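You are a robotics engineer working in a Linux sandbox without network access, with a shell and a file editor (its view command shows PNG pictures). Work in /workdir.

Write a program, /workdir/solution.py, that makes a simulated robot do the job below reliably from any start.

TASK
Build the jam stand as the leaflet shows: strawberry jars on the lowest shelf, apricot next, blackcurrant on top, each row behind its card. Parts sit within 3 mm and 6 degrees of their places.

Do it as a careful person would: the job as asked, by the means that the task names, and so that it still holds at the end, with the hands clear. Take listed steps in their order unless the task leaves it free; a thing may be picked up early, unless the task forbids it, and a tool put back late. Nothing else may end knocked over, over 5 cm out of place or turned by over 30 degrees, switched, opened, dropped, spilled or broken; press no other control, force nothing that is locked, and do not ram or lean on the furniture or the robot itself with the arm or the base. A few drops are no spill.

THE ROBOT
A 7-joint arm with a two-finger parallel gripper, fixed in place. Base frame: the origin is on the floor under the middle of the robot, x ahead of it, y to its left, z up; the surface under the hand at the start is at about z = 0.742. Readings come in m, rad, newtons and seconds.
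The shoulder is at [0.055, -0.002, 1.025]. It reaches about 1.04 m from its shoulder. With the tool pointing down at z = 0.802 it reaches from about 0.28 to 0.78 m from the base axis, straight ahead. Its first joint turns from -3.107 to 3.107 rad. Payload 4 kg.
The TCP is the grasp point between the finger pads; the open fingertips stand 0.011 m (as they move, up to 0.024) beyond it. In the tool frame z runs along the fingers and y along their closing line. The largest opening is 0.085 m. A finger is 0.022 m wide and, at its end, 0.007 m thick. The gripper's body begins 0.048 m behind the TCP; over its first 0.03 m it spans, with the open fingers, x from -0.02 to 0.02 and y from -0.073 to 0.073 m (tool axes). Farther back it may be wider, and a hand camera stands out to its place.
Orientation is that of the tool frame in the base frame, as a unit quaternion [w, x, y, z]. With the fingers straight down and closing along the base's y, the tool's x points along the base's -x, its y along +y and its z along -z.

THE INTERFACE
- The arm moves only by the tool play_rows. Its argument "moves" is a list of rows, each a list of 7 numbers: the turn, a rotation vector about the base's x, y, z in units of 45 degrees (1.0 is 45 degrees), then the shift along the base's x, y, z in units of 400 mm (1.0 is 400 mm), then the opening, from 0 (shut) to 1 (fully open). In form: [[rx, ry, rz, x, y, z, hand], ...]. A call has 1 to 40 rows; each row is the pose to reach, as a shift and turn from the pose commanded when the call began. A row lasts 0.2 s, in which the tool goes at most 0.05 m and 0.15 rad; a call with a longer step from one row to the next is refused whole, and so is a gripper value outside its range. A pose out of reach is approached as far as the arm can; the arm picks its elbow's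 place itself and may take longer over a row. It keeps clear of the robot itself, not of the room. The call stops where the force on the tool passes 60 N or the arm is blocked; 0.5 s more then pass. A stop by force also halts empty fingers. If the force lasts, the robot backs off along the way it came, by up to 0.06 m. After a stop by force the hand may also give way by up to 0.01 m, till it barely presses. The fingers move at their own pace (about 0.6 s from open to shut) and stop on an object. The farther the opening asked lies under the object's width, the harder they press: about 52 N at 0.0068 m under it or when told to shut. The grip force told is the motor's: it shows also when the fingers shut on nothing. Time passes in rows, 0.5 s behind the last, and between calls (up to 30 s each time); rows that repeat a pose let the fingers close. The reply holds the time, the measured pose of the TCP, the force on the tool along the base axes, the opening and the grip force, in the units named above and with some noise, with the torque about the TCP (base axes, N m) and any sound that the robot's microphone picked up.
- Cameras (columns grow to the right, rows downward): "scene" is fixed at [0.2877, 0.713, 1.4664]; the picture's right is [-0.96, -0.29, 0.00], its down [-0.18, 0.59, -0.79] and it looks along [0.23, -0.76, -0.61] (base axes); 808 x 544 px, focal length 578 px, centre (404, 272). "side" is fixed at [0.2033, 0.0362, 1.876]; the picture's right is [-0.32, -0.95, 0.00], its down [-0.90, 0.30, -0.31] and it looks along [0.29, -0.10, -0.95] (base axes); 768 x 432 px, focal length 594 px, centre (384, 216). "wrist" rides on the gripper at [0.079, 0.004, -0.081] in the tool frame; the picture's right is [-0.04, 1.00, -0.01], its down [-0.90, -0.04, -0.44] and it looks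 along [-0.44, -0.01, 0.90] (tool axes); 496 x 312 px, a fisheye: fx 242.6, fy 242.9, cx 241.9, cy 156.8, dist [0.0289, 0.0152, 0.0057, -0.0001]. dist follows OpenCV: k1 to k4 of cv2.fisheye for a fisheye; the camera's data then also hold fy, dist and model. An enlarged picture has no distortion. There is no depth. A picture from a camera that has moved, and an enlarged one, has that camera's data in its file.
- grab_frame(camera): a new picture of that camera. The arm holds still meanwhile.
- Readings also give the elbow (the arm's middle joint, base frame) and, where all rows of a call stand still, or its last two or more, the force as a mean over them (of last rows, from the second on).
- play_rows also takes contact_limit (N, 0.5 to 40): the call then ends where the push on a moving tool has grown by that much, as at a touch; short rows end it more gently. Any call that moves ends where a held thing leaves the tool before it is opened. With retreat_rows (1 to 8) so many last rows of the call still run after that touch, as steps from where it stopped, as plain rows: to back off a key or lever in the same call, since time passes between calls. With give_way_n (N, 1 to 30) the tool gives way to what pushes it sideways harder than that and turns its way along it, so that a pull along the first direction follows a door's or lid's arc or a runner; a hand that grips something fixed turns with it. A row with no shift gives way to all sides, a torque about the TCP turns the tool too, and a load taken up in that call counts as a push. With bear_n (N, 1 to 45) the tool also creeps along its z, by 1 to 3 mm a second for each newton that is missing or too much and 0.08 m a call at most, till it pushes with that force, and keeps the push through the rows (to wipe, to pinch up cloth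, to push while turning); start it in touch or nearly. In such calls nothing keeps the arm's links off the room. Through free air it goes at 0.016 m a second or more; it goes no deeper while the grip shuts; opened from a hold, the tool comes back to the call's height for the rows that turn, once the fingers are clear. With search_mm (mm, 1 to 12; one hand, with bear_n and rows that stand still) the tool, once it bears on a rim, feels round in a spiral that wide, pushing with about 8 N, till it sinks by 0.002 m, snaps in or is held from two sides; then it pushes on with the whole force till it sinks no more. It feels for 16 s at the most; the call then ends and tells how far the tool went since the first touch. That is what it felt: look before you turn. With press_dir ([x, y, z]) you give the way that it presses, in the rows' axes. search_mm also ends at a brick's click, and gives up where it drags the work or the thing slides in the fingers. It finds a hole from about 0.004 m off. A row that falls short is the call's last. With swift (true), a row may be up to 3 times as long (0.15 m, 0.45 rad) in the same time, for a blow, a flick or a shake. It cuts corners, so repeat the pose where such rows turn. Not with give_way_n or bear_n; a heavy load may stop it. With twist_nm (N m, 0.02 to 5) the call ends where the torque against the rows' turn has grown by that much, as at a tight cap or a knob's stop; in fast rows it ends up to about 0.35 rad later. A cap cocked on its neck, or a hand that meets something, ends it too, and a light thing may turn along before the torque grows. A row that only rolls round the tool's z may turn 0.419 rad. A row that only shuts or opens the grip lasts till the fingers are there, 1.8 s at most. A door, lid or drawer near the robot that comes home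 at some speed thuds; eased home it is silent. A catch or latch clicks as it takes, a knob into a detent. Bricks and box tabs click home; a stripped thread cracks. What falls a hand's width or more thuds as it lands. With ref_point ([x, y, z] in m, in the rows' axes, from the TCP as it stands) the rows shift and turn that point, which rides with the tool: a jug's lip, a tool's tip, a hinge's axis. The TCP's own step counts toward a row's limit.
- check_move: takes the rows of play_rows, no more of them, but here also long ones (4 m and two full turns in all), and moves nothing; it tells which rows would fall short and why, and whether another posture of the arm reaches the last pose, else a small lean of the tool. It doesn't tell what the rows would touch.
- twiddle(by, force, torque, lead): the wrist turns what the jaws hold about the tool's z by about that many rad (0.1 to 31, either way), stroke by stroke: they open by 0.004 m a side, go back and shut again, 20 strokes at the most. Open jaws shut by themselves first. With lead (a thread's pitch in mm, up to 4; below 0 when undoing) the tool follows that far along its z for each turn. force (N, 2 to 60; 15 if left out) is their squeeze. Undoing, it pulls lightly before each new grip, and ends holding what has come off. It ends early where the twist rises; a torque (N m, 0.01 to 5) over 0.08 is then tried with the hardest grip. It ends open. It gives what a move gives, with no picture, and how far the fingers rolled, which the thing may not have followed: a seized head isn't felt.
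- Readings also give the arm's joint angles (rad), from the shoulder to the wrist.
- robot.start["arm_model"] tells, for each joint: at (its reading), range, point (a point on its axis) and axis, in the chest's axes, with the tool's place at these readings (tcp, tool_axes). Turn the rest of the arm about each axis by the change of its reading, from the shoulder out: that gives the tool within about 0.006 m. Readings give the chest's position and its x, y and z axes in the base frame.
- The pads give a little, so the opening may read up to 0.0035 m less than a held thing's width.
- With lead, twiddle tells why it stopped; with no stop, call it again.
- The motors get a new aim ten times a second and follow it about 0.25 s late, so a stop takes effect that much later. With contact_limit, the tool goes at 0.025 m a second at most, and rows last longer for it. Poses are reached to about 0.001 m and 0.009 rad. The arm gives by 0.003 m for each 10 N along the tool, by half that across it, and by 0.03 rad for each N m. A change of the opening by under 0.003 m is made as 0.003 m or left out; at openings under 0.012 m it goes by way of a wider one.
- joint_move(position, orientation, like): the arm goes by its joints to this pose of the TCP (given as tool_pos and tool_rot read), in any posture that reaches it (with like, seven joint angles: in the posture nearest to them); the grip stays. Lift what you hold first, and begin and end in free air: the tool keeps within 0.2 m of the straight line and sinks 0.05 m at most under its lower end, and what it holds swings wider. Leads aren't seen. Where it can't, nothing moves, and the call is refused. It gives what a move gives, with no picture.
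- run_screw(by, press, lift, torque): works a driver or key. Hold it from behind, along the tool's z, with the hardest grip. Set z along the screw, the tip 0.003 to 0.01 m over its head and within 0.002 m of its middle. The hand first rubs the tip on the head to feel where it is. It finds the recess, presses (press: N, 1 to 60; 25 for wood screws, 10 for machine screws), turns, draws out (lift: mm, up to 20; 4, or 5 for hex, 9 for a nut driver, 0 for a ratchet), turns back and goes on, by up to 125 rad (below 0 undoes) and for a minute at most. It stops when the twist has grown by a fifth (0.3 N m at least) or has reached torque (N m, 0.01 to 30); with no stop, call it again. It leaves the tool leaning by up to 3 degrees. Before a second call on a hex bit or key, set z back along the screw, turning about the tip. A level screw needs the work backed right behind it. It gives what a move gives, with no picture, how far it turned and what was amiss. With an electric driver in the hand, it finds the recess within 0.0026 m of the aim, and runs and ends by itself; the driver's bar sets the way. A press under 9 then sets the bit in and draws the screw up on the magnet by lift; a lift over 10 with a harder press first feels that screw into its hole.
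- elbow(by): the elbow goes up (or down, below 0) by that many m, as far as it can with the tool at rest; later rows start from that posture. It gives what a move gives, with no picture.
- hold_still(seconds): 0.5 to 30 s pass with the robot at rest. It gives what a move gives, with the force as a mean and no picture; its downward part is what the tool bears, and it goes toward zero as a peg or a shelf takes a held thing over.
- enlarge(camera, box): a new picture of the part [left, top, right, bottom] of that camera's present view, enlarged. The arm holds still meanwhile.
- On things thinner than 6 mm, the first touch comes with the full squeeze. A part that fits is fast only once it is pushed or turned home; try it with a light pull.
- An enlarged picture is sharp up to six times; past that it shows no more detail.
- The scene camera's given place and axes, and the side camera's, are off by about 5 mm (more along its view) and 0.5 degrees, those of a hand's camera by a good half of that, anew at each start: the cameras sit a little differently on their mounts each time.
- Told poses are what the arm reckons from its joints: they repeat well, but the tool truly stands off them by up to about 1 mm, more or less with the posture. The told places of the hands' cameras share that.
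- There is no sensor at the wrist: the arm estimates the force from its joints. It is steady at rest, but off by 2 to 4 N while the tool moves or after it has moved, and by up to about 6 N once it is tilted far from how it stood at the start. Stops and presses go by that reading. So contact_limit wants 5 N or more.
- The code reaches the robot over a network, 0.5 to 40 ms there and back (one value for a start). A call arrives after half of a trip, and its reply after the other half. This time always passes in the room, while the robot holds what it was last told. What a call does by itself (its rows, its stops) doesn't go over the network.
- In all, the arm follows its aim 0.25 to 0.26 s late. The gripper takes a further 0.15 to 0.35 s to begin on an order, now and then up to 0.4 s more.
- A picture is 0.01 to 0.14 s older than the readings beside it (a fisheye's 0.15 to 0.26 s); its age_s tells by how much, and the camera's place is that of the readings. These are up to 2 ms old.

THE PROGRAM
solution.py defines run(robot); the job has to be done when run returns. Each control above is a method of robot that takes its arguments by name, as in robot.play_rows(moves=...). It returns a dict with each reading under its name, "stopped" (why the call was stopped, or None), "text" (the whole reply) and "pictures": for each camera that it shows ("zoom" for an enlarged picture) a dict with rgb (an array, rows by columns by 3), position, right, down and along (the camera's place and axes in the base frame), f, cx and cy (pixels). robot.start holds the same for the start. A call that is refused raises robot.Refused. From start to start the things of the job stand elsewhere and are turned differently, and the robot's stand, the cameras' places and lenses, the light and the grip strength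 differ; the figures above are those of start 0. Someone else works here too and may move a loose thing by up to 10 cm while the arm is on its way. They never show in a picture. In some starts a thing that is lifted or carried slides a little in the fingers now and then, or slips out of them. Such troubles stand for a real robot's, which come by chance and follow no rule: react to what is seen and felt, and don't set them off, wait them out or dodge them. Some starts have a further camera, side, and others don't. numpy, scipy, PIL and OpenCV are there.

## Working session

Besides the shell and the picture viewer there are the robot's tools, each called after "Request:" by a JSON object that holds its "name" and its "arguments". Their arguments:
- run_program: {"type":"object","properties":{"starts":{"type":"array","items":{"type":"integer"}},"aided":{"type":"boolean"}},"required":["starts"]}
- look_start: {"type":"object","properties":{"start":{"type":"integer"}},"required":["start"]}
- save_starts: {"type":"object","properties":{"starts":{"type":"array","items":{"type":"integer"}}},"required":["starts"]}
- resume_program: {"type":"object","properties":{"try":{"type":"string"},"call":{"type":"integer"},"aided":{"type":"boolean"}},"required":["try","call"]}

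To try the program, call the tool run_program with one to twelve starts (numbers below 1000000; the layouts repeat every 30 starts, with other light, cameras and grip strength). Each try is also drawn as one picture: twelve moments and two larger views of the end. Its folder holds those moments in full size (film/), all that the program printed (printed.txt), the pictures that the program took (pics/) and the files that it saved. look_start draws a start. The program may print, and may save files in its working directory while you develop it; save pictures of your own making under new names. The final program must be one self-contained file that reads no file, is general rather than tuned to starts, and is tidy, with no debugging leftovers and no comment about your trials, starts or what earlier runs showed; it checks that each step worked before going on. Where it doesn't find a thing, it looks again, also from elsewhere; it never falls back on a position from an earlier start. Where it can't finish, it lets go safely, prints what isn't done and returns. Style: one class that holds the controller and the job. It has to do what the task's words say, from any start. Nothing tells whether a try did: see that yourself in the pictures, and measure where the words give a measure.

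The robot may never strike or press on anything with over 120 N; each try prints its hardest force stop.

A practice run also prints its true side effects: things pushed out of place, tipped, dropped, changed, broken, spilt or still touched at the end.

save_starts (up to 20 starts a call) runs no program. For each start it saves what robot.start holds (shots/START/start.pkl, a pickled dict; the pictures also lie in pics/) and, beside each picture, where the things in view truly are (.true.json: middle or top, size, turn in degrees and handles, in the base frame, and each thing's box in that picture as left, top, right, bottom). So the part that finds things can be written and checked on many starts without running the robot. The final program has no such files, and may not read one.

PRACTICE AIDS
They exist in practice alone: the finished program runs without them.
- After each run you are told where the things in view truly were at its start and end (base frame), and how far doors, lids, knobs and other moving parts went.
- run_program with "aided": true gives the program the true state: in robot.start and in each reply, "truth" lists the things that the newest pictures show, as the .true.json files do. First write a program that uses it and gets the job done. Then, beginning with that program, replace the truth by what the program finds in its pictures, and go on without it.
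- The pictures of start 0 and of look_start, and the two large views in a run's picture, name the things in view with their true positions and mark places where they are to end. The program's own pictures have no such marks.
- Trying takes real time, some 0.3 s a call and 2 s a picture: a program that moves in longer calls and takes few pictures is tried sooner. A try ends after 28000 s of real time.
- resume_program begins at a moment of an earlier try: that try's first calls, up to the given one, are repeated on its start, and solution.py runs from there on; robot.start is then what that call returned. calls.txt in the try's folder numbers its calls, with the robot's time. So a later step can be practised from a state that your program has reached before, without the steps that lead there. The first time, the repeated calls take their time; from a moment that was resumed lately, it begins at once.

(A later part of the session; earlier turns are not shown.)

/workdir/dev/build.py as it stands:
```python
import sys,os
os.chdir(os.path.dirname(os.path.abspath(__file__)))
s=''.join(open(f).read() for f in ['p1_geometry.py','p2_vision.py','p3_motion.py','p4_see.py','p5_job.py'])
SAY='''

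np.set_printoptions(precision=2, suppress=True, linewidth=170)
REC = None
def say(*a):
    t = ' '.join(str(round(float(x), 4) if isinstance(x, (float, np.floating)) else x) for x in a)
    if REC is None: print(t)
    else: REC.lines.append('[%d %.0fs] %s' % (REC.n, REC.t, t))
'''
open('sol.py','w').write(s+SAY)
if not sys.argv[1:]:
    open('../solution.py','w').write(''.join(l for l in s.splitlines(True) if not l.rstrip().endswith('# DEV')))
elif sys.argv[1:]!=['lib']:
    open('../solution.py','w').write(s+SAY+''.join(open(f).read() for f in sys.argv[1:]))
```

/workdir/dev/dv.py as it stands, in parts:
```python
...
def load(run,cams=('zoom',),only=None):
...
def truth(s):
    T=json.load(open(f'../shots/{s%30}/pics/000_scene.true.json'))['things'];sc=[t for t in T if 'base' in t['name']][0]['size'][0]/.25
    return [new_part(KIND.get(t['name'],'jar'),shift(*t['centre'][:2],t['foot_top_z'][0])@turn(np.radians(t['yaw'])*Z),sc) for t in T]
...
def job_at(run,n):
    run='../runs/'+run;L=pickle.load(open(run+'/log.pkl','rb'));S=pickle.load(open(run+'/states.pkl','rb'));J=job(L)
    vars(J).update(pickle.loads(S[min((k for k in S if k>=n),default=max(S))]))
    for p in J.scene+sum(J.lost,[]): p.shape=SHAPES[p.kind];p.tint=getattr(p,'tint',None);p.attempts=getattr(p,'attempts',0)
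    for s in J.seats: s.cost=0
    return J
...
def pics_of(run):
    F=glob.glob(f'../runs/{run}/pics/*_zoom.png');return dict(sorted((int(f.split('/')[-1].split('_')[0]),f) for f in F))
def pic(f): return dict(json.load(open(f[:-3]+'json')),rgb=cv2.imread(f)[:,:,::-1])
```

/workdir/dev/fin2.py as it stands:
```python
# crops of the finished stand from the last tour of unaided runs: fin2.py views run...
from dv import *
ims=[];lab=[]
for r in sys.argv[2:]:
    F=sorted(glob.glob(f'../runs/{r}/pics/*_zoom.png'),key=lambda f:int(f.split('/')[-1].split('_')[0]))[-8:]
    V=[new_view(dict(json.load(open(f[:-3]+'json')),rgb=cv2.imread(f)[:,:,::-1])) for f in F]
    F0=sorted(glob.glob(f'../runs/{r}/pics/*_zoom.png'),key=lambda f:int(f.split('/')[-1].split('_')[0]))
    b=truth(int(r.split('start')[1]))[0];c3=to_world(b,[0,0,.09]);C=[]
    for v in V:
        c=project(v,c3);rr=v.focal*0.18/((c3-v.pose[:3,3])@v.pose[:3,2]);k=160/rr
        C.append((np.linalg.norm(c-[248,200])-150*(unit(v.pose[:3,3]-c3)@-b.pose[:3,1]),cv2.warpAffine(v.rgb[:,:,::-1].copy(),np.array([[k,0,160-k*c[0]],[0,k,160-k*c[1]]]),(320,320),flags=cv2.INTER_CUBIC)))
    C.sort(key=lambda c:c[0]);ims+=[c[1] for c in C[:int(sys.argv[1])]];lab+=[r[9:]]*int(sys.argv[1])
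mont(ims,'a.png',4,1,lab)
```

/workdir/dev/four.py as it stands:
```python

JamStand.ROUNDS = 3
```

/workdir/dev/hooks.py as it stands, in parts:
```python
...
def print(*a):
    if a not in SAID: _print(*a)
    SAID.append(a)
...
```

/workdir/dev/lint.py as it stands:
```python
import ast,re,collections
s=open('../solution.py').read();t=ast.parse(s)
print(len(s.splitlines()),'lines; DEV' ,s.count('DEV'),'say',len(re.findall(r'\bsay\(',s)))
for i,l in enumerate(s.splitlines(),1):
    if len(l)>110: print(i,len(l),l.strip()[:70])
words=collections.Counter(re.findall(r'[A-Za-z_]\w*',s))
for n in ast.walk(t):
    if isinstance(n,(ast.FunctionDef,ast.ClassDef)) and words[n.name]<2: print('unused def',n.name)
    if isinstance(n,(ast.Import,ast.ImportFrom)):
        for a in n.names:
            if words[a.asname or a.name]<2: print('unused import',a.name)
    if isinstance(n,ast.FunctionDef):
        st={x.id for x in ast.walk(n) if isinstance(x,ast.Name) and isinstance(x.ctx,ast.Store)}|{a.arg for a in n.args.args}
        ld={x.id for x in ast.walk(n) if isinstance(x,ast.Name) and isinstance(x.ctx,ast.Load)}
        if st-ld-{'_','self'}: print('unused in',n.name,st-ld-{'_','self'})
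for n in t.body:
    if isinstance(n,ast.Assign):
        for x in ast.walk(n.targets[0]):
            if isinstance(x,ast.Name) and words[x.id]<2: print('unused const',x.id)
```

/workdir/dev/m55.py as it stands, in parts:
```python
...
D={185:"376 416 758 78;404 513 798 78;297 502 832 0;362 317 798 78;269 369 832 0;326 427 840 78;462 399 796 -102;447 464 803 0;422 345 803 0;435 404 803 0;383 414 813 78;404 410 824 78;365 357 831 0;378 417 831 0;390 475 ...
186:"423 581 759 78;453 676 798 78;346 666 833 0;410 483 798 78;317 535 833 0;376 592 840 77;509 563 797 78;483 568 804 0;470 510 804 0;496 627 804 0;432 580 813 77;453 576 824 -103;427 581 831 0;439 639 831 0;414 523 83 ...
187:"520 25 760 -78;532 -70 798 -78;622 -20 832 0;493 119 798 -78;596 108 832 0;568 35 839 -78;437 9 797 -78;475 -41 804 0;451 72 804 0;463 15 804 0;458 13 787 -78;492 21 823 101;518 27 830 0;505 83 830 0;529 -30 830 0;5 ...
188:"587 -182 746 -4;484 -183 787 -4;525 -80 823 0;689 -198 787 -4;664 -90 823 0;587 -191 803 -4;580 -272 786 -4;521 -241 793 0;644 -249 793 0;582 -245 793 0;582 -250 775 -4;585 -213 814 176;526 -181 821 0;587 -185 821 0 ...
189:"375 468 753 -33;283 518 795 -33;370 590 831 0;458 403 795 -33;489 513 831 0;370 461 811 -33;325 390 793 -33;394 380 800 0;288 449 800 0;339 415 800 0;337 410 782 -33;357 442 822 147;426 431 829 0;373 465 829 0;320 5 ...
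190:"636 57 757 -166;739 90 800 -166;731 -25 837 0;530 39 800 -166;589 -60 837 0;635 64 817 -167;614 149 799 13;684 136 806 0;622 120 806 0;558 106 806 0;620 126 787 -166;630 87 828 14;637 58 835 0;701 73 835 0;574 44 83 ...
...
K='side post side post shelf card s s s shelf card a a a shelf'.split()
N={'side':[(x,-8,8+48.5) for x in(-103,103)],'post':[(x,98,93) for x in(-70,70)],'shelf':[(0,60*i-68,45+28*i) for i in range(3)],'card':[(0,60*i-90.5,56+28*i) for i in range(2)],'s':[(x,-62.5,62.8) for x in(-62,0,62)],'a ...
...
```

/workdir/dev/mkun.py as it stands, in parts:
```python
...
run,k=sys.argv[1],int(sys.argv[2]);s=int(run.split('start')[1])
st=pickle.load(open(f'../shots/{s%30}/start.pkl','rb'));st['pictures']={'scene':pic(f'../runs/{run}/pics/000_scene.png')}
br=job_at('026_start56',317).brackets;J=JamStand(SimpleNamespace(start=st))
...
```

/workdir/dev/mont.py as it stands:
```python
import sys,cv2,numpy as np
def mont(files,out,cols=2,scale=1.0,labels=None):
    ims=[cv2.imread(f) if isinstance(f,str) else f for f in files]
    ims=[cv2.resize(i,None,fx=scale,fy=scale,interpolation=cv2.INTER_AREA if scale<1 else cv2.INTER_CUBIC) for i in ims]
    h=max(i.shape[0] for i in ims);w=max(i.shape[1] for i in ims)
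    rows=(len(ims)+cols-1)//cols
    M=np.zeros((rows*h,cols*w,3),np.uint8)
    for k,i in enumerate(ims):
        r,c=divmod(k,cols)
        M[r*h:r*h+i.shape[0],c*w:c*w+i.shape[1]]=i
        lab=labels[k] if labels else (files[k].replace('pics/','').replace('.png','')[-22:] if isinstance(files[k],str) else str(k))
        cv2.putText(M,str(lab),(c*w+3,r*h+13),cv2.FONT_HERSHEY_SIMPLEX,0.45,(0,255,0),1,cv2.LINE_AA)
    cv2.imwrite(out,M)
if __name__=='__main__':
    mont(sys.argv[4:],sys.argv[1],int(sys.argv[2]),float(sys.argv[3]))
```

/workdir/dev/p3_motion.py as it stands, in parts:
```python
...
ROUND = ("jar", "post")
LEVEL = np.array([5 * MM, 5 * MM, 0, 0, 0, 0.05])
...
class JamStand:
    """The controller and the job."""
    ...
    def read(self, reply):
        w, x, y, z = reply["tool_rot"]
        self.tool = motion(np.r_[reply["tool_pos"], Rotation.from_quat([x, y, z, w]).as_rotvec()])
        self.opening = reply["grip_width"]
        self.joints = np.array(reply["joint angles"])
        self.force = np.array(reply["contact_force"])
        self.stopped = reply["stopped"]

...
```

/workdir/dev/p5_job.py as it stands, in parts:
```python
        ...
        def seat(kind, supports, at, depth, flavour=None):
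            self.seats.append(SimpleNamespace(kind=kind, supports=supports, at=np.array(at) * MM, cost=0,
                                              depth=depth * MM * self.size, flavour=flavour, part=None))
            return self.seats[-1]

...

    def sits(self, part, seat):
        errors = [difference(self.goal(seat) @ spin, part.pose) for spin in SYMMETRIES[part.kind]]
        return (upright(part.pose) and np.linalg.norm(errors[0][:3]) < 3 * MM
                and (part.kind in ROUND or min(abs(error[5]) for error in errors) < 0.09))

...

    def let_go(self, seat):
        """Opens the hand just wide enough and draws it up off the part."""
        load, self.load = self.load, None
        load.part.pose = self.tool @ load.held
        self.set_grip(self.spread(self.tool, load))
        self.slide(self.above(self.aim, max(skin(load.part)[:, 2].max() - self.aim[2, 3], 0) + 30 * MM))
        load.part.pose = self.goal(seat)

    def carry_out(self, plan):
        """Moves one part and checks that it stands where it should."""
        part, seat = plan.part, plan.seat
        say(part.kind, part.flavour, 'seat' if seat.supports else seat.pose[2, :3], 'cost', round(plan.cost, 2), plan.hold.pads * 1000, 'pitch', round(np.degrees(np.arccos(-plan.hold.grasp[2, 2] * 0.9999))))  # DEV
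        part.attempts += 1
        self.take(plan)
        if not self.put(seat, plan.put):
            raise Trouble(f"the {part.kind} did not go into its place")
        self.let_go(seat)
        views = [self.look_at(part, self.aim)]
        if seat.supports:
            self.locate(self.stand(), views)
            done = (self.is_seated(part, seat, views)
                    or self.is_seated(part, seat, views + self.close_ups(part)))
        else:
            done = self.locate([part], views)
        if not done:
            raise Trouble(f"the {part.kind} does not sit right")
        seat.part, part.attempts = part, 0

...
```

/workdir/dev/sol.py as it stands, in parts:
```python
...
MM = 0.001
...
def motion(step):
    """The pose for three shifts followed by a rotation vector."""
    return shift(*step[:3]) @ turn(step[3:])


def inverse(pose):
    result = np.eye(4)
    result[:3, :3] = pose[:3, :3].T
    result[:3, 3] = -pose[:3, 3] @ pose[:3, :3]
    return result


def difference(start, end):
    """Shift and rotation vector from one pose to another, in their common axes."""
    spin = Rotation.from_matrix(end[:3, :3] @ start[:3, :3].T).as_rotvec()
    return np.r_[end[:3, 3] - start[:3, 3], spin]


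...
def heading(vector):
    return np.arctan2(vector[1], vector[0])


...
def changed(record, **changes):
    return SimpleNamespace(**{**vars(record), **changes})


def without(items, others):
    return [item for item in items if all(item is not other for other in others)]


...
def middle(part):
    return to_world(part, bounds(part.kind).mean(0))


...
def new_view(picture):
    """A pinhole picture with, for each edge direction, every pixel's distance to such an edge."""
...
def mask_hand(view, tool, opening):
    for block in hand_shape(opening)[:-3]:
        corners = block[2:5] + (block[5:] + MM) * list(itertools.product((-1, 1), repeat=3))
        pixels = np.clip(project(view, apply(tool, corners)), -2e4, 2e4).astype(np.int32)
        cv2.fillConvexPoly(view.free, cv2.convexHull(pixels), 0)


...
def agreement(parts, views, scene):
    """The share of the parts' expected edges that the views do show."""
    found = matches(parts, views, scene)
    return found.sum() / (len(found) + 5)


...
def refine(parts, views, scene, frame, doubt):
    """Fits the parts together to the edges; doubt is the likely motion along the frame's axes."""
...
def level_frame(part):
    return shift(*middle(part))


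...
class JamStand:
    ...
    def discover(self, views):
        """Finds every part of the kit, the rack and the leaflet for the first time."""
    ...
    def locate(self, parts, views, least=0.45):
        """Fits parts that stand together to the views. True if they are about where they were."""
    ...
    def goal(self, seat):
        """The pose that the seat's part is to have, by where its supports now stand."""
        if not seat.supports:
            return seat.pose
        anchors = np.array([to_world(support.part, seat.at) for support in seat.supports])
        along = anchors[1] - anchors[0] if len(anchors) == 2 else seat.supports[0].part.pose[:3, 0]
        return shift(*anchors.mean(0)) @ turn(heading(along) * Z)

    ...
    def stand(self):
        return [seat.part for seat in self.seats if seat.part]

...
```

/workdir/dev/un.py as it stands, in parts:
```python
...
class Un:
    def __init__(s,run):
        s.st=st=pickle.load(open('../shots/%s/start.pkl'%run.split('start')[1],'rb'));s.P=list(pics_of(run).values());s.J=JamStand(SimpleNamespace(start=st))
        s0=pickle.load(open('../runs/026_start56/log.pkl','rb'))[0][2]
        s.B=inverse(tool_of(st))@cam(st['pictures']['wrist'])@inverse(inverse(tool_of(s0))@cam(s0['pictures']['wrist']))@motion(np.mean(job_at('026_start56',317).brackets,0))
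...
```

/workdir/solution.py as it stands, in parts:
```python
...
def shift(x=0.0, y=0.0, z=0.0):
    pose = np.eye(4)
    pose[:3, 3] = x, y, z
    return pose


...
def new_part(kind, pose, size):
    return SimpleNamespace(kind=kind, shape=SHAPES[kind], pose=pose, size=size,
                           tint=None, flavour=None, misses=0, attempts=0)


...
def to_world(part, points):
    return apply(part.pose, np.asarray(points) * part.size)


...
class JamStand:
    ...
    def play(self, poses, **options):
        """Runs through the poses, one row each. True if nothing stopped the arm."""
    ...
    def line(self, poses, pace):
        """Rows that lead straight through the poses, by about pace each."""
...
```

View /workdir/dev/a.png

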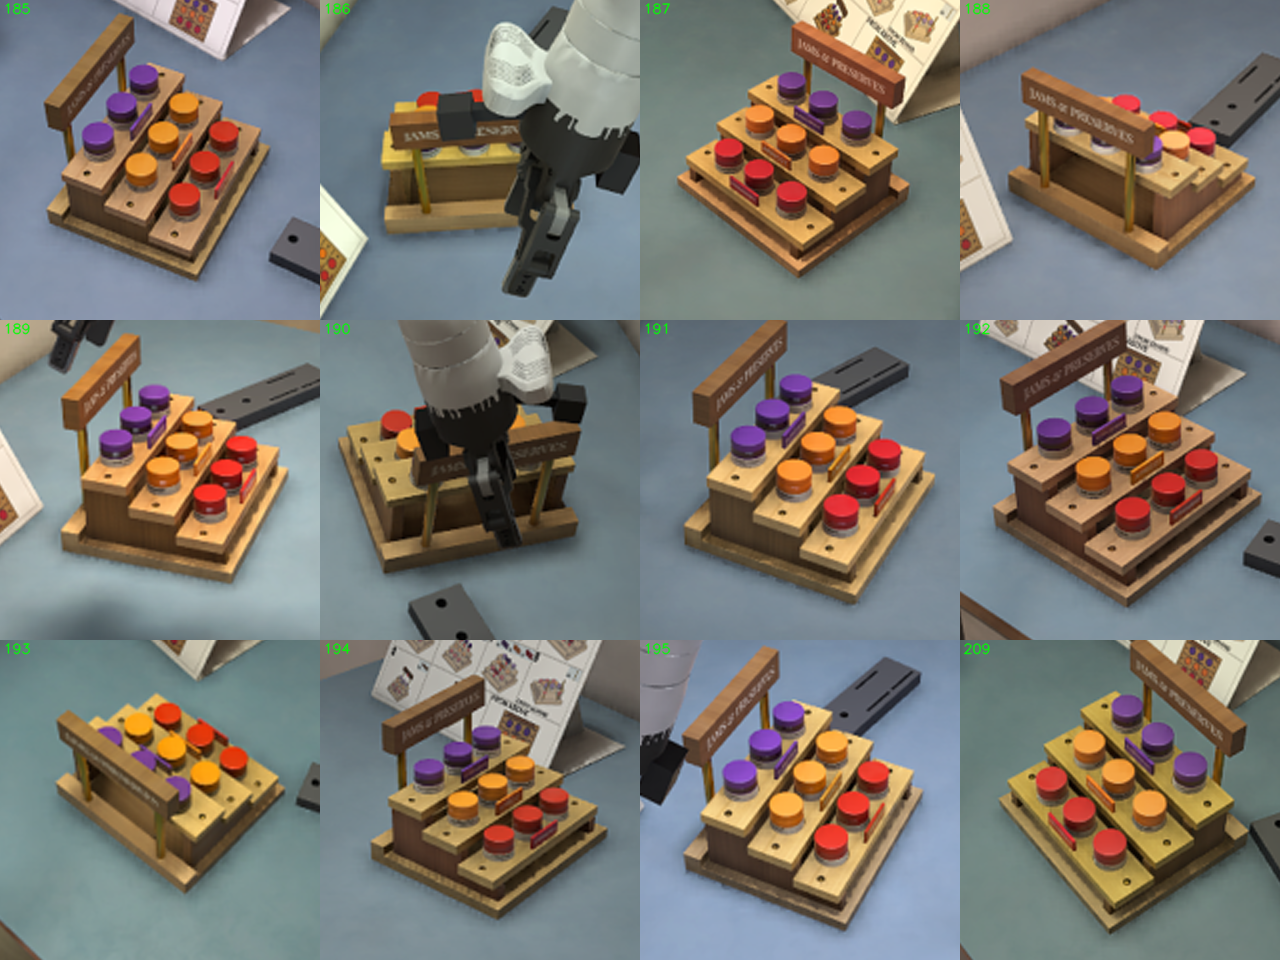

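```bash
cd /workdir/dev; export OMP_NUM_THREADS=1 OPENBLAS_NUM_THREADS=1; python3 - <<'E'
import json
T=json.load(open('../shots/10/pics/000_scene.true.json'));print({k:v for k,v in T.items() if k!='things'});print(T['things'][0])
src=open('m55.py').read().split('for s,t in D.items()')[0];exec(src)
own=[];raw=[]
for s,t in D.items():
    A=np.array([r.split() for r in t.split(';')],float);b=truth(s)[0];sc=b.size;R=b.pose[:3,:3]
    L=(A[1:,:3]-A[0,:3])@R
    E=np.array([min(l-(np.array(N[k])-[0,0,16])*sc,key=np.linalg.norm) for l,k in zip(L,K)])
    sh=sorted([i for i,k in enumerate(K) if k=='shelf'],key=lambda i:L[i,2])
    O=E.copy();O[5:9]-=E[sh[0]];O[10:14]-=E[sh[1]];O[sh]-=(E[0]+E[2])/2
    i=np.linalg.norm(E,axis=1).argmax();raw+=[E[j] for j,k in enumerate(K) if k in 'sa']
    print(s,round(sc,3),'yaw %.1f'%np.degrees(heading(R[:,0])),'from base',K[i],E[i].round(1),'| from own support %.1f'%np.linalg.norm(O,axis=1).max(),'| height %.1f'%abs(E[:,2]).max(),'| sides',E[0,:2].round(1),E[2,:2].round(1),'posts',E[1,:2].round(1),E[3,:2].round(1))
raw=np.array(raw);print('jars mean',raw.mean(0),'sd',raw.std(0))
E
python3 fin2.py 2 055_start186 055_start188 055_start190 055_start193
```

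```text
{'time_s': 0.0}
{'name': 'jam stand base', 'centre': [0.636, 0.057, 0.757], 'size': [0.261, 0.23, 0.033], 'yaw': -166.0, 'tilt': 0, 'foot_top_z': [0.74, 0.774], 'box': [305, 202, 478, 315]}
185 0.972 yaw 78.0 from base s [ 1.4  1.3 -0.5] | from own support 2.0 | height 0.9 | sides [0.6 0.6] [0.4 0.9] posts [-0.3 -0.1] [-0.2 -0.4]
186 0.96 yaw 78.0 from base shelf [ 1.  -1.7 -0.6] | from own support 1.9 | height 0.7 | sides [ 0.3 -1.9] [0.3 0. ] posts [-0.1 -1.1] [0.2 0. ]
187 0.936 yaw -78.0 from base s [-2.8  0.8  0.2] | from own support 1.7 | height 0.6 | sides [-1.  -0.5] [-1.2  0.6] posts [-0.3 -1.3] [ 0.1 -0.1]
188 0.996 yaw -4.0 from base s [ 0.  -1.2  0.4] | from own support 1.1 | height 0.7 | sides [-0.1 -0.2] [ 0.3 -0.9] posts [ 0.8 -0.2] [ 0.7 -0.5]
189 1.016 yaw -33.0 from base s [-1.3 -0.6 -0.5] | from own support 1.5 | height 0.9 | sides [ 0.3 -0. ] [ 0.4 -1.2] posts [0.5 0. ] [-0.   0.3]
190 1.044 yaw -166.0 from base a [-2.2  2.8 -0.1] | from own support 2.2 | height 0.7 | sides [-0.4  1.3] [-0.3  0.2] posts [0.7 0.2] [ 0.8 -0.2]
191 1.084 yaw -88.0 from base s [-0.3  2.7  0.3] | from own support 1.6 | height 0.8 | sides [0.1 0.8] [0.3 1.6] posts [0.6 0.5] [0.9 0.2]
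192 1.072 yaw 47.0 from base post [-1.3 -1.2  0.5] | from own support 1.8 | height 0.8 | sides [0.4 1.2] [-0.3 -0.3] posts [-1.3 -1.2] [-1.3  0.6]
193 0.94 yaw 82.0 from base a [ 1.  -2.5 -0.3] | from own support 1.9 | height 0.9 | sides [-0.7 -1.2] [-0.1 -0. ] posts [ 1.4 -0.2] [ 1.2 -0.9]
194 0.948 yaw 69.0 from base card [-1.   1.9  0.1] | from own support 1.7 | height 0.6 | sides [-0.4 -0.1] [0.4 1.3] posts [ 0.1 -1. ] [0.4 0.7]
195 1.04 yaw -51.0 from base s [1.1 2.9 0.3] | from own support 2.0 | height 0.9 | sides [-0.1 -0.1] [0.3 1.1] posts [-0.5 -0.1] [-0.4  0.3]
209 1.028 yaw -32.0 from base a [-0.1  2.8  0.1] | from own support 2.6 | height 1.4 | sides [-0.   2.2] [-0.4 -0.2] posts [0.3 0.7] [0.7 0.1]
jars mean [-0.133  0.375  0.143] sd [1.025 1.19  0.369]
```

View /workdir/dev/a.png

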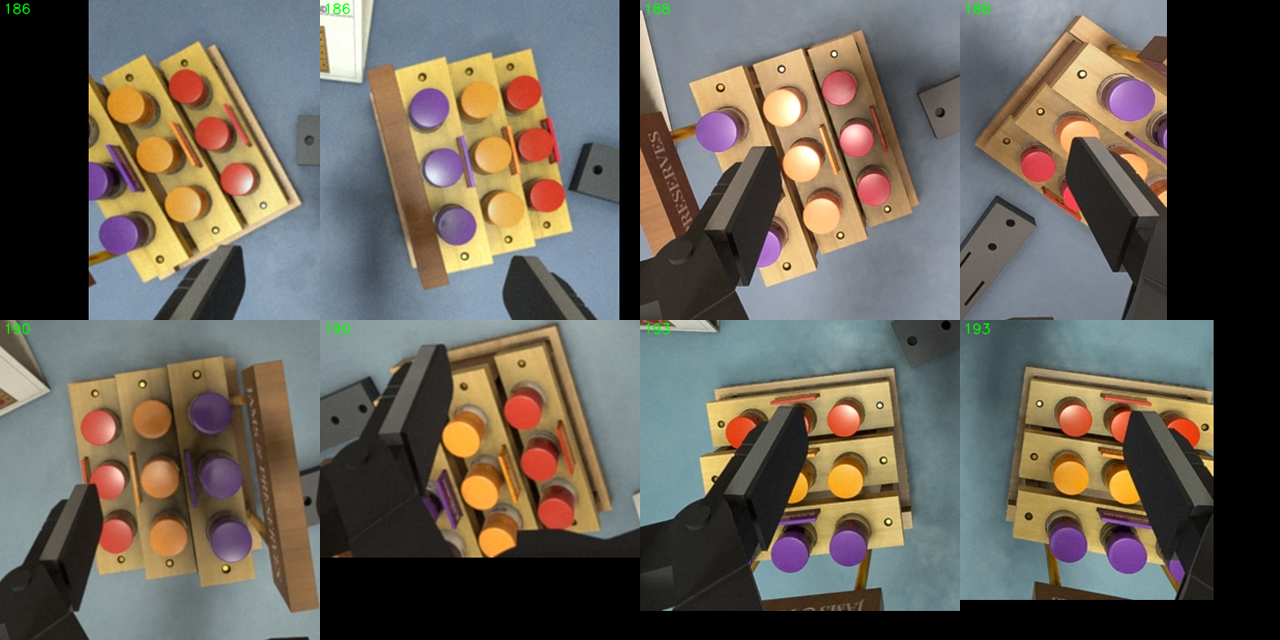

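View /workdir/runs/055_start190/film.png

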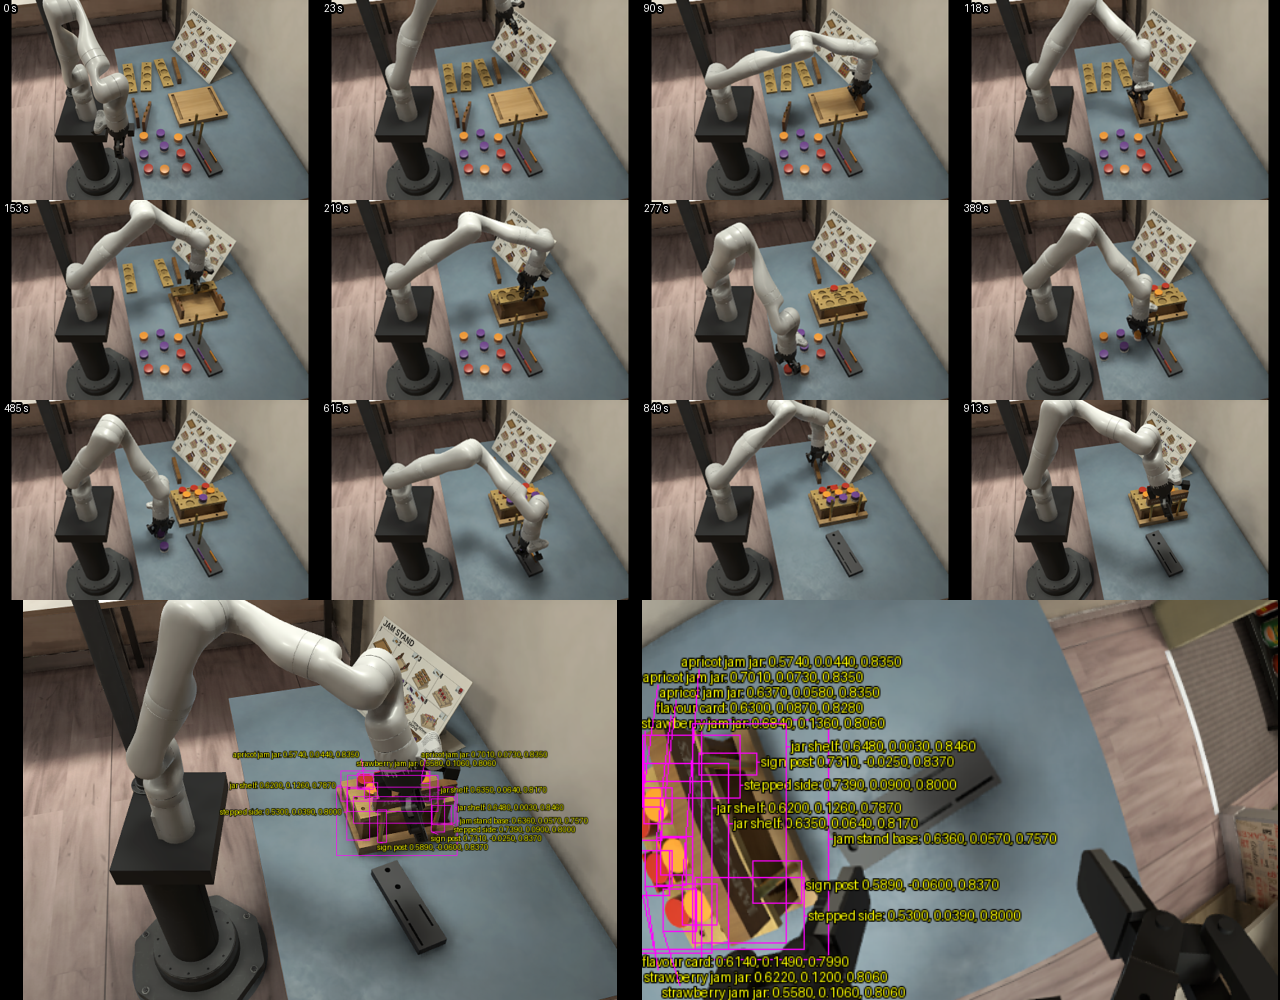

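```bash
cd /workdir/dev; export OMP_NUM_THREADS=1 OPENBLAS_NUM_THREADS=1; nproc
cat > meas.py <<'E'
from dv import *
sol.say=lambda *a:None
run=sys.argv[1];s=int(run.split('start')[1])
st=pickle.load(open(f'../shots/{s%30}/start.pkl','rb'));st['pictures']={'scene':pic(f'../runs/{run}/pics/000_scene.png')}
br=job_at('026_start56',317).brackets;J=JamStand(SimpleNamespace(start=st));F=list(pics_of(run).values())
def views(F):
    V=[new_view(pic(f)) for f in F]
    for v in V: mask_hand(v,v.told@inverse(motion(np.mean(br,0))),.085);v.pose=v.told@J.mount
    return V
J.discover(views(F[:8]))
base=J.seats[0].part;free=list(J.scene)
for q in J.seats[1:]:
    q.part=next(p for p in free if p.kind==q.kind);free=without(free,[q.part]);q.part.pose=J.goal(q)
V=views(F[-8:]);S=J.stand();J.locate(S,V)
for it in range(2):
    for p in S: refine([p],V,J.scene,level_frame(p),LEVEL)
    for v in V:
        C=[changed(p) for p in S];refine(C,[v],[],level_frame(base),[MM]*3+[.002]*3);v.pose=base.pose@inverse(C[0].pose)@v.pose
for p in S: refine([p],V,J.scene,level_frame(p),LEVEL)
seen=[changed(p) for p in S];out=[]
for q,p in zip(J.seats[1:],seen[1:]):
    q.part.pose=J.goal(q);e=(middle(p)-middle(q.part))@base.pose[:3,:3]*1000
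    out.append((round(float(np.hypot(*e[:2])),1),q.kind,q.flavour,e[:2].round(1).tolist(),round(float(agreement([p],V,seen)),2),0 if q.kind in ROUND else abs(np.degrees(difference(q.part.pose,p.pose)[5]))))
print(s,'worst',max(out,key=lambda o:o[0])[:5],'sign',out[-1][3],'worst jar',max(o[0] for o in out if o[1]=='jar'),'min fit',min(o[4] for o in out),'turn %.1f'%max(o[5] for o in out))
E
time (ls ../runs | grep ^055 | xargs -P $(nproc) -n1 python3 meas.py | sort)
```

```text
1
Still running in the background as job /tmp/bash_jobs.1000/f4448a26fb03 (pid 12106).Traceback (most recent call last):
  File "/workdir/dev/meas.py", line 13, in <module>
    q.part=next(p for p in free if p.kind==q.kind);free=without(free,[q.part]);q.part.pose=J.goal(q)
           ~~~~^^^^^^^^^^^^^^^^^^^^^^^^^^^^^^^^^^^
StopIteration
```

```bash
cat /tmp/bash_jobs.1000/f4448a26fb03/stdout
```

```text
1
185 worst (1.8, 'jar', 'blackcurrant', [1.5, 1.0], 0.77) sign [0.6, 0.0] worst jar 1.8 min fit 0.55 turn 1.0
186 worst (2.1, 'jar', 'blackcurrant', [1.8, -1.2], 0.75) sign [-0.7, 0.3] worst jar 2.1 min fit 0.48 turn 0.8
187 worst (2.1, 'jar', 'strawberry', [-1.7, 1.3], 0.75) sign [0.5, 0.2] worst jar 2.1 min fit 0.54 turn 0.5
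188 worst (1.5, 'jar', 'blackcurrant', [-0.1, -1.5], 0.73) sign [0.2, -0.6] worst jar 1.5 min fit 0.55 turn 0.5
189 worst (2.2, 'side', None, [-0.7, -2.1], 0.39) sign [0.8, 0.7] worst jar 1.9 min fit 0.39 turn 1.3
191 worst (2.4, 'jar', 'strawberry', [0.2, 2.4], 0.71) sign [0.0, 1.0] worst jar 2.4 min fit 0.43 turn 0.3
193 worst (2.1, 'side', None, [-1.1, -1.8], 0.58) sign [-0.3, -0.7] worst jar 1.8 min fit 0.54 turn 1.1
194 worst (2.0, 'jar', 'blackcurrant', [1.1, 1.7], 0.66) sign [1.0, 0.3] worst jar 2.0 min fit 0.53 turn 0.3
195 worst (2.1, 'jar', 'strawberry', [0.8, 1.9], 0.71) sign [0.2, 0.8] worst jar 2.1 min fit 0.07 turn 0.3
209 worst (1.9, 'post', None, [1.0, 1.7], 0.0) sign [0.9, 0.9] worst jar 1.7 min fit 0.0 turn 0.6
```

```bash
cd /workdir/dev; export OMP_NUM_THREADS=1 OPENBLAS_NUM_THREADS=1; tail -4 /tmp/bash_jobs.1000/f4448a26fb03/stderr
python3 - <<'E'
s=open('meas.py').read()
s=s.replace("q.part=next(p for p in free if p.kind==q.kind);free=without(free,[q.part]);q.part.pose=J.goal(q)","q.part=new_part(q.kind,J.goal(q),J.size)")
s=s.replace("S=J.stand();","S=J.scene=J.stand();").replace("min(o[4] for o in out)","min((o[4],o[1]) for o in out),'not in first tour',[g[0].kind for g in J.lost]")
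open('meas.py','w').write(s)
E
for s in 190 192 195; do python3 meas.py 055_start$s; done; cmp ../solution.py ../runs/055_start209/solution.py && echo "solution.py = tested file"; grep -n -i 'open(\|pickle\|truth\|DEV' ../solution.py
```

```text
real	15m51.799s
user	15m46.506s
sys	0m5.514s
190 worst (3.1, 'jar', 'apricot', [-1.9, 2.5], 0.76) sign [-1.0, 0.7] worst jar 3.1 min fit (0.3, 'post') not in first tour ['jar'] turn 0.7
192 worst (5.7, 'post', None, [1.6, -5.5], 0.46) sign [0.7, -0.2] worst jar 1.6 min fit (0.46, 'post') not in first tour ['jar'] turn 0.9
195 worst (2.1, 'jar', 'strawberry', [0.8, 1.9], 0.71) sign [0.2, 0.8] worst jar 2.1 min fit (0.07, 'post') not in first tour [] turn 0.3
solution.py = tested file
```

```bash
cd /workdir/dev; export OMP_NUM_THREADS=1 OPENBLAS_NUM_THREADS=1
python3 - <<'E'
def sub(f,a,b):
    s=open(f).read(); assert s.count(a)==1,(f,a,s.count(a)); open(f,'w').write(s.replace(a,b))
sub('p5_job.py','''    def sits(self, part, seat):
''','''    def drawn_place(self, seat):
        """Where the seat would lie in the base's frame if no part below it had any play."""
        return seat.at + sum(self.drawn_place(support) / len(seat.supports) for support in seat.supports)

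    def sits(self, part, seat):
''')
sub('p5_job.py','''    def let_go(self, seat):
''','''    def take_up_play(self, seat):
        """Eases the load across its loose seat, so that the play of the parts below does not add up."""
        error = (to_world(self.stand()[0], self.drawn_place(seat)) - self.goal(seat)[:3, 3])[:2]
        say('  play', error @ self.stand()[0].pose[:2, :2] * 1000, error * 1000)  # DEV
        if np.linalg.norm(error) > 0.8 * MM:
            was = self.tool  # DEV
            step, eased = shift(*np.clip(error, -1.3 * MM, 1.3 * MM)), shift(z=3 * MM) @ self.aim
            self.play(self.line([eased, step @ eased, step @ self.aim], MM))
            say('  moved', difference(was, self.tool) * 1000, self.force)  # DEV

    def let_go(self, seat):
''')
sub('p5_job.py','''        self.let_go(seat)
        views =''','''        if part.kind == "jar" and seat.supports:
            self.take_up_play(seat)
        self.let_go(seat)
        views =''')
E
python3 build.py; python3 lint.py; cp ../solution.py final_h.py; python3 build.py hooks.py four.py
```

```text
1643 lines; DEV 0 say 0
unused def __init__
```

Request:
{"name": "resume_program", "arguments": {"try": "055_start190", "call": 0}}

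```text
refused: call: 1 to 532 in that try
```

```bash
cd /workdir/dev; cp final_g.py ../solution.py; r=$(ls -d ../runs/* | tail -1); echo $r; grep '  play\|  moved\|TROUBLE\| lean' $r/trace.txt | cut -c1-130
```

```text
../runs/055_start209grep: ../runs/055_start209/trace.txt: No such file or directory
```

```bash
cd /workdir/dev; python3 build.py hooks.py four.py
```

```text
(no output)
```

Request:
{"name": "run_program", "arguments": {"starts": [190]}}

```text
start 190: the program ran to its end; ended at 1289 s after 690 calls; force stops 0; side effects: none; picture: runs/056_start190/film.png
truly, at the start (base frame, m): jam stand base middle [0.636, 0.057, 0.757], turned -166.0 degrees; stepped side middle [0.308, 0.005, 0.792], turned -168.0 degrees; sign post middle [0.603, -0.144, 0.834], turned -90.0 degrees; stepped side middle [0.37, -0.022, 0.792], turned 172.0 degrees; sign post middle [0.623, -0.192, 0.834], turned 121.0 degrees; jar shelf middle [0.256, 0.278, 0.748], turned 101.0 degrees; flavour card middle [0.65, -0.318, 0.766], turned 113.0 degrees; strawberry jam jar middle [0.386, -0.331, 0.761], turned -90.0 degrees; strawberry jam jar middle [0.555, -0.327, 0.761], turned -167.0 degrees; strawberry jam jar middle [0.534, -0.254, 0.761], turned -66.0 degrees; jar shelf middle [0.356, 0.29, 0.748], turned -89.0 degrees; flavour card middle [0.68, -0.269, 0.766], turned 113.0 degrees; apricot jam jar middle [0.457, -0.335, 0.761], turned -82.0 degrees; apricot jam jar middle [0.525, -0.167, 0.761], turned -114.0 degrees; apricot jam jar middle [0.359, -0.158, 0.761], turned 109.0 degrees; jar shelf middle [0.457, 0.325, 0.748], turned -76.0 degrees
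truly, at the end (base frame, m): jam stand base middle [0.636, 0.057, 0.757], turned -166.0 degrees; stepped side middle [0.739, 0.091, 0.8], turned -166.0 degrees; sign post middle [0.732, -0.026, 0.837], turned -76.0 degrees; stepped side middle [0.53, 0.039, 0.8], turned -166.0 degrees; sign post middle [0.589, -0.06, 0.837], turned 137.0 degrees; jar shelf middle [0.635, 0.064, 0.817], turned -166.0 degrees; flavour card middle [0.615, 0.149, 0.799], turned 14.0 degrees; strawberry jam jar middle [0.684, 0.135, 0.806], turned -24.0 degrees; strawberry jam jar middle [0.621, 0.119, 0.806], turned -112.0 degrees; strawberry jam jar middle [0.56, 0.104, 0.806], turned -52.0 degrees; jar shelf middle [0.62, 0.126, 0.787], turned -166.0 degrees; flavour card middle [0.63, 0.087, 0.828], turned 14.0 degrees; apricot jam jar middle [0.637, 0.058, 0.835], turned -35.0 degrees; apricot jam jar middle [0.7, 0.073, 0.835], turned -61.0 degrees; apricot jam jar middle [0.574, 0.042, 0.835], turned 149.0 degrees; jar shelf middle [0.65, 0.004, 0.846], turned -166.0 degrees
Looking again: the jar is no longer where it was.
Looking again: the post does not sit right.
Not done: the last check
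real 2324 cpu 275
```

```bash
cd /workdir/dev; cp final_g.py ../solution.py; export OMP_NUM_THREADS=1 OPENBLAS_NUM_THREADS=1; r=$(ls -d ../runs/* | tail -1); echo $r; grep '  play\|  moved\|TROUBLE\| lean' $r/trace.txt | cut -c1-130; python3 meas.py $(basename $r)
```

```text
../runs/056_start190
[168 282s]   play [0.6  0.94] [-0.35 -1.06]
[169 285s]   moved [-0.5 -1.2 -0.2  0.   0.   0. ] [-0.1  0.1 -1.5]
[192 323s]   play [0.6  0.93] [-0.35 -1.05]
[193 326s]   moved [-1.   -1.1   0.4   1.58 -1.23 -0.  ] [0.4 0.5 0.2]
[215 361s]   play [0.6  0.95] [-0.35 -1.06]
[216 363s]   moved [ 0.2 -0.9 -0.3  0.   0.   0. ] [ 0.   0.3 -0.4]
[236 397s]   play [-0.53  1.56] [ 0.89 -1.39]
[237 400s]   moved [-0.1 -1.6  0.4  0.   0.   0. ] [ 0.  -0.1  0.6]
[257 432s]   play [-0.53  1.38] [ 0.85 -1.2 ]
[258 435s]   moved [ 0.6   0.2   0.   -4.39  0.89  2.8 ] [-0.9  1.9  0.5]
[278 466s]   play [-0.53  1.75] [ 0.94 -1.57]
[279 468s]   moved [ 0.4  -0.2   0.1   4.38 -0.83  2.84] [-1.7  3.   0.9]
[302 504s]   play [-0.73  0.28] [ 0.78 -0.09]
[310 515s] TROUBLE the jar is no longer where it was
[357 627s]   play [-0.73  0.15] [0.74 0.03]
[379 662s]   play [-0.73  0.41] [ 0.81 -0.23]
[380 664s]   moved [ 0.2 -0.2  0.   0.   0.   0. ] [-0.5  0.7  0.3]
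[466 841s]   lean 0.5647 0.1623 [79.91 36.57]
[466 841s]   lean 0.6861 0.4289 [ 1.9  87.87]
[513 928s]   lean 0.577 0.2646 [ 46.68 -74.46]
[594 1113s] TROUBLE the post does not sit right
190 worst (1.9, 'jar', 'strawberry', [-1.7, 0.8], 0.45) sign [-0.5, -0.3] worst jar 1.9 min fit (0.29, 'sign') not in first tour [] turn 0.9
```

```bash
cd /workdir/dev; export OMP_NUM_THREADS=1 OPENBLAS_NUM_THREADS=1; cmp ../solution.py final_g.py && echo g; awk -F'[][ ]' '$2>=513' ../runs/056_start190/trace.txt | grep 'post\|sign\|poke\|gauge' | cut -c1-105 | awk 'NR<8 || NR>22'; python3 fin2.py 3 056_start190
```

```text
g
[513 928s] post None seat cost 1.04 [  0.    0.  138.1] pitch 1
[516 932s]   locate post 1 0.75 [-0.46 -0.41  0.  ]
[524 943s]   gauge 0.7 0.7 [0. 0. 0. 0. 0. 0.]
[527 946s]   gauge 0.65 0.65 [-0.  0. -0.  0. -0.  0.]
[532 957s]   poke (0.0, 0.0) err [ 0.04  0.39 24.96 -4.23  2.57  1.42]
[534 963s]   poke (0.0, -1.2) err [ 1.24  0.21 25.06 -4.23  2.57  1.42]
[536 969s]   poke (0.0, 1.2) err [-1.36  0.16 24.86 -4.23  2.57  1.42]
[576 1073s]   poke (0.0, 0.0) err [ 0.35 -0.42 25.01  1.43  2.62 -2.15]
[578 1079s]   poke (0.0, -1.2) err [ 1.64  0.19 25.21  1.43  2.62 -2.15]
[580 1086s]   poke (0.0, 1.2) err [-0.76 -0.04 25.01  1.43  2.62 -2.15]
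[583 1096s]   poke (-1.2, 0.0) err [ 0.55 -2.41  0.02 -8.48  3.96 -2.17]
[588 1103s]   locate post 1 0.75 [ -2.96  -1.31 -73.75]
[594 1113s]   locate post 1 0.69 [-2.98  2.05 33.54]
[594 1113s] TROUBLE the post does not sit right
[620 1146s]   locate post 1 0.7 [-1.65 -0.39  0.  ]
[620 1146s]   locate post 1 0.81 [ 0.9  -1.65 -0.  ]
[620 1146s]   locate sign 1 0.86 [ 0.3  -0.66 -1.68]
[626 1171s]   locate post 1 0.6 [  -3.01    1.74 -107.5 ]
[626 1171s] post None seat cost 1.33 [  0.    0.  138.1] pitch 1
[629 1174s]   locate post 1 0.68 [ 0.71 -1.63  0.  ]
[637 1185s]   gauge 0.26 0.53 [-0.01  0.   -1.83  0.15  0.03  0.  ]
[640 1188s]   gauge 0.6 0.6 [-0. -0.  0.  0.  0.  0.]
[643 1197s]   poke (0.0, 0.0) err [-0.44  0.52 26.93  1.3   0.03 -1.7 ]
[645 1202s]   poke (0.0, -1.2) err [ 0.96  0.64 27.03  1.3   0.03 -1.7 ]
[647 1208s]   poke (0.0, 1.2) err [-1.24  0.61 26.93  1.3   0.03 -1.7 ]
[649 1214s]   poke (-1.2, 0.0) err [-0.03 -0.17 27.03  1.3   0.03 -1.7 ]
[651 1219s]   poke (0.0, -2.4) err [ 2.75  0.97 26.83  1.3   0.03 -1.7 ]
[655 1222s]   gauge 0.29 0.29 [ 0.01  0.    1.82  0.   -0.   -0.  ]
[659 1236s]   poke (0.0, 0.0) err [-0.65  2.01  0.21  4.11  2.88 -1.28]
[664 1241s]   locate post 1 0.69 [-1.73 -0.56  0.  ]
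[664 1241s] sign None seat cost 0.38 [ 0.    0.   31.39] pitch 1
[667 1253s]   locate sign 1 0.89 [-1.82 -0.29  1.1 ]
[678 1270s]   gauge 0.82 0.82 [ 0.  0. -0. -0. -0. -0.]
[683 1278s]   poke (0.0, 0.0) err [-1.3   0.45 20.89  3.73 -1.17  1.16]
[685 1283s]   poke (0.0, -1.2) err [ 0.42  0.33 -0.11  3.73 -1.17  1.16]
[690 1288s]   locate sign 1 0.91 [-0.62  0.37 -0.98]
[690 1288s]   perch sign 1 [0.91 0.58 0.62]
```

View /workdir/dev/a.png

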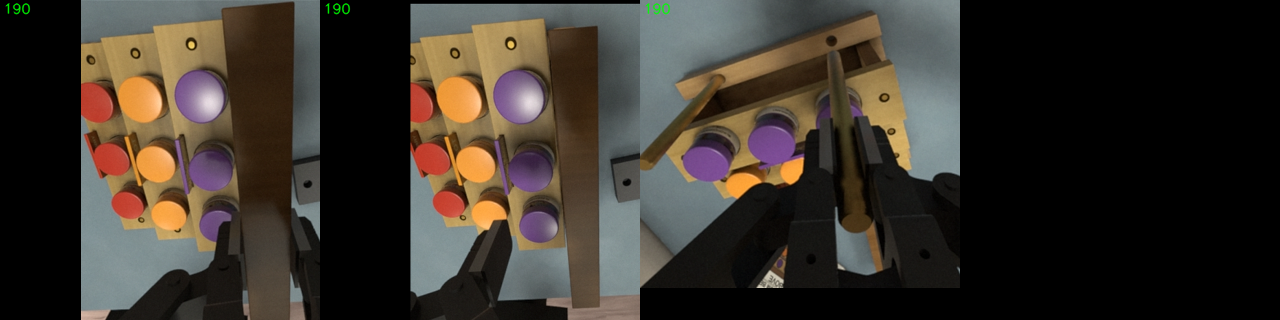

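```bash
cd /workdir/dev; python3 build.py; python3 lint.py; cmp ../solution.py final_h.py && echo h; mkdir -p old10; cp p[1-5]_*.py old10/; diff final_g.py final_h.py
```

```text
1643 lines; DEV 0 say 0
unused def __init__
h
1313a1314,1317
>     def drawn_place(self, seat):
>         """Where the seat would lie in the base's frame if no part below it had any play."""
>         return seat.at + sum(self.drawn_place(support) / len(seat.supports) for support in seat.supports)
> 
1538a1543,1549
>     def take_up_play(self, seat):
>         """Eases the load across its loose seat, so that the play of the parts below does not add up."""
>         error = (to_world(self.stand()[0], self.drawn_place(seat)) - self.goal(seat)[:3, 3])[:2]
>         if np.linalg.norm(error) > 0.8 * MM:
>             step, eased = shift(*np.clip(error, -1.3 * MM, 1.3 * MM)), shift(z=3 * MM) @ self.aim
>             self.play(self.line([eased, step @ eased, step @ self.aim], MM))
> 
1553a1565,1566
>         if part.kind == "jar" and seat.supports:
>             self.take_up_play(seat)
```

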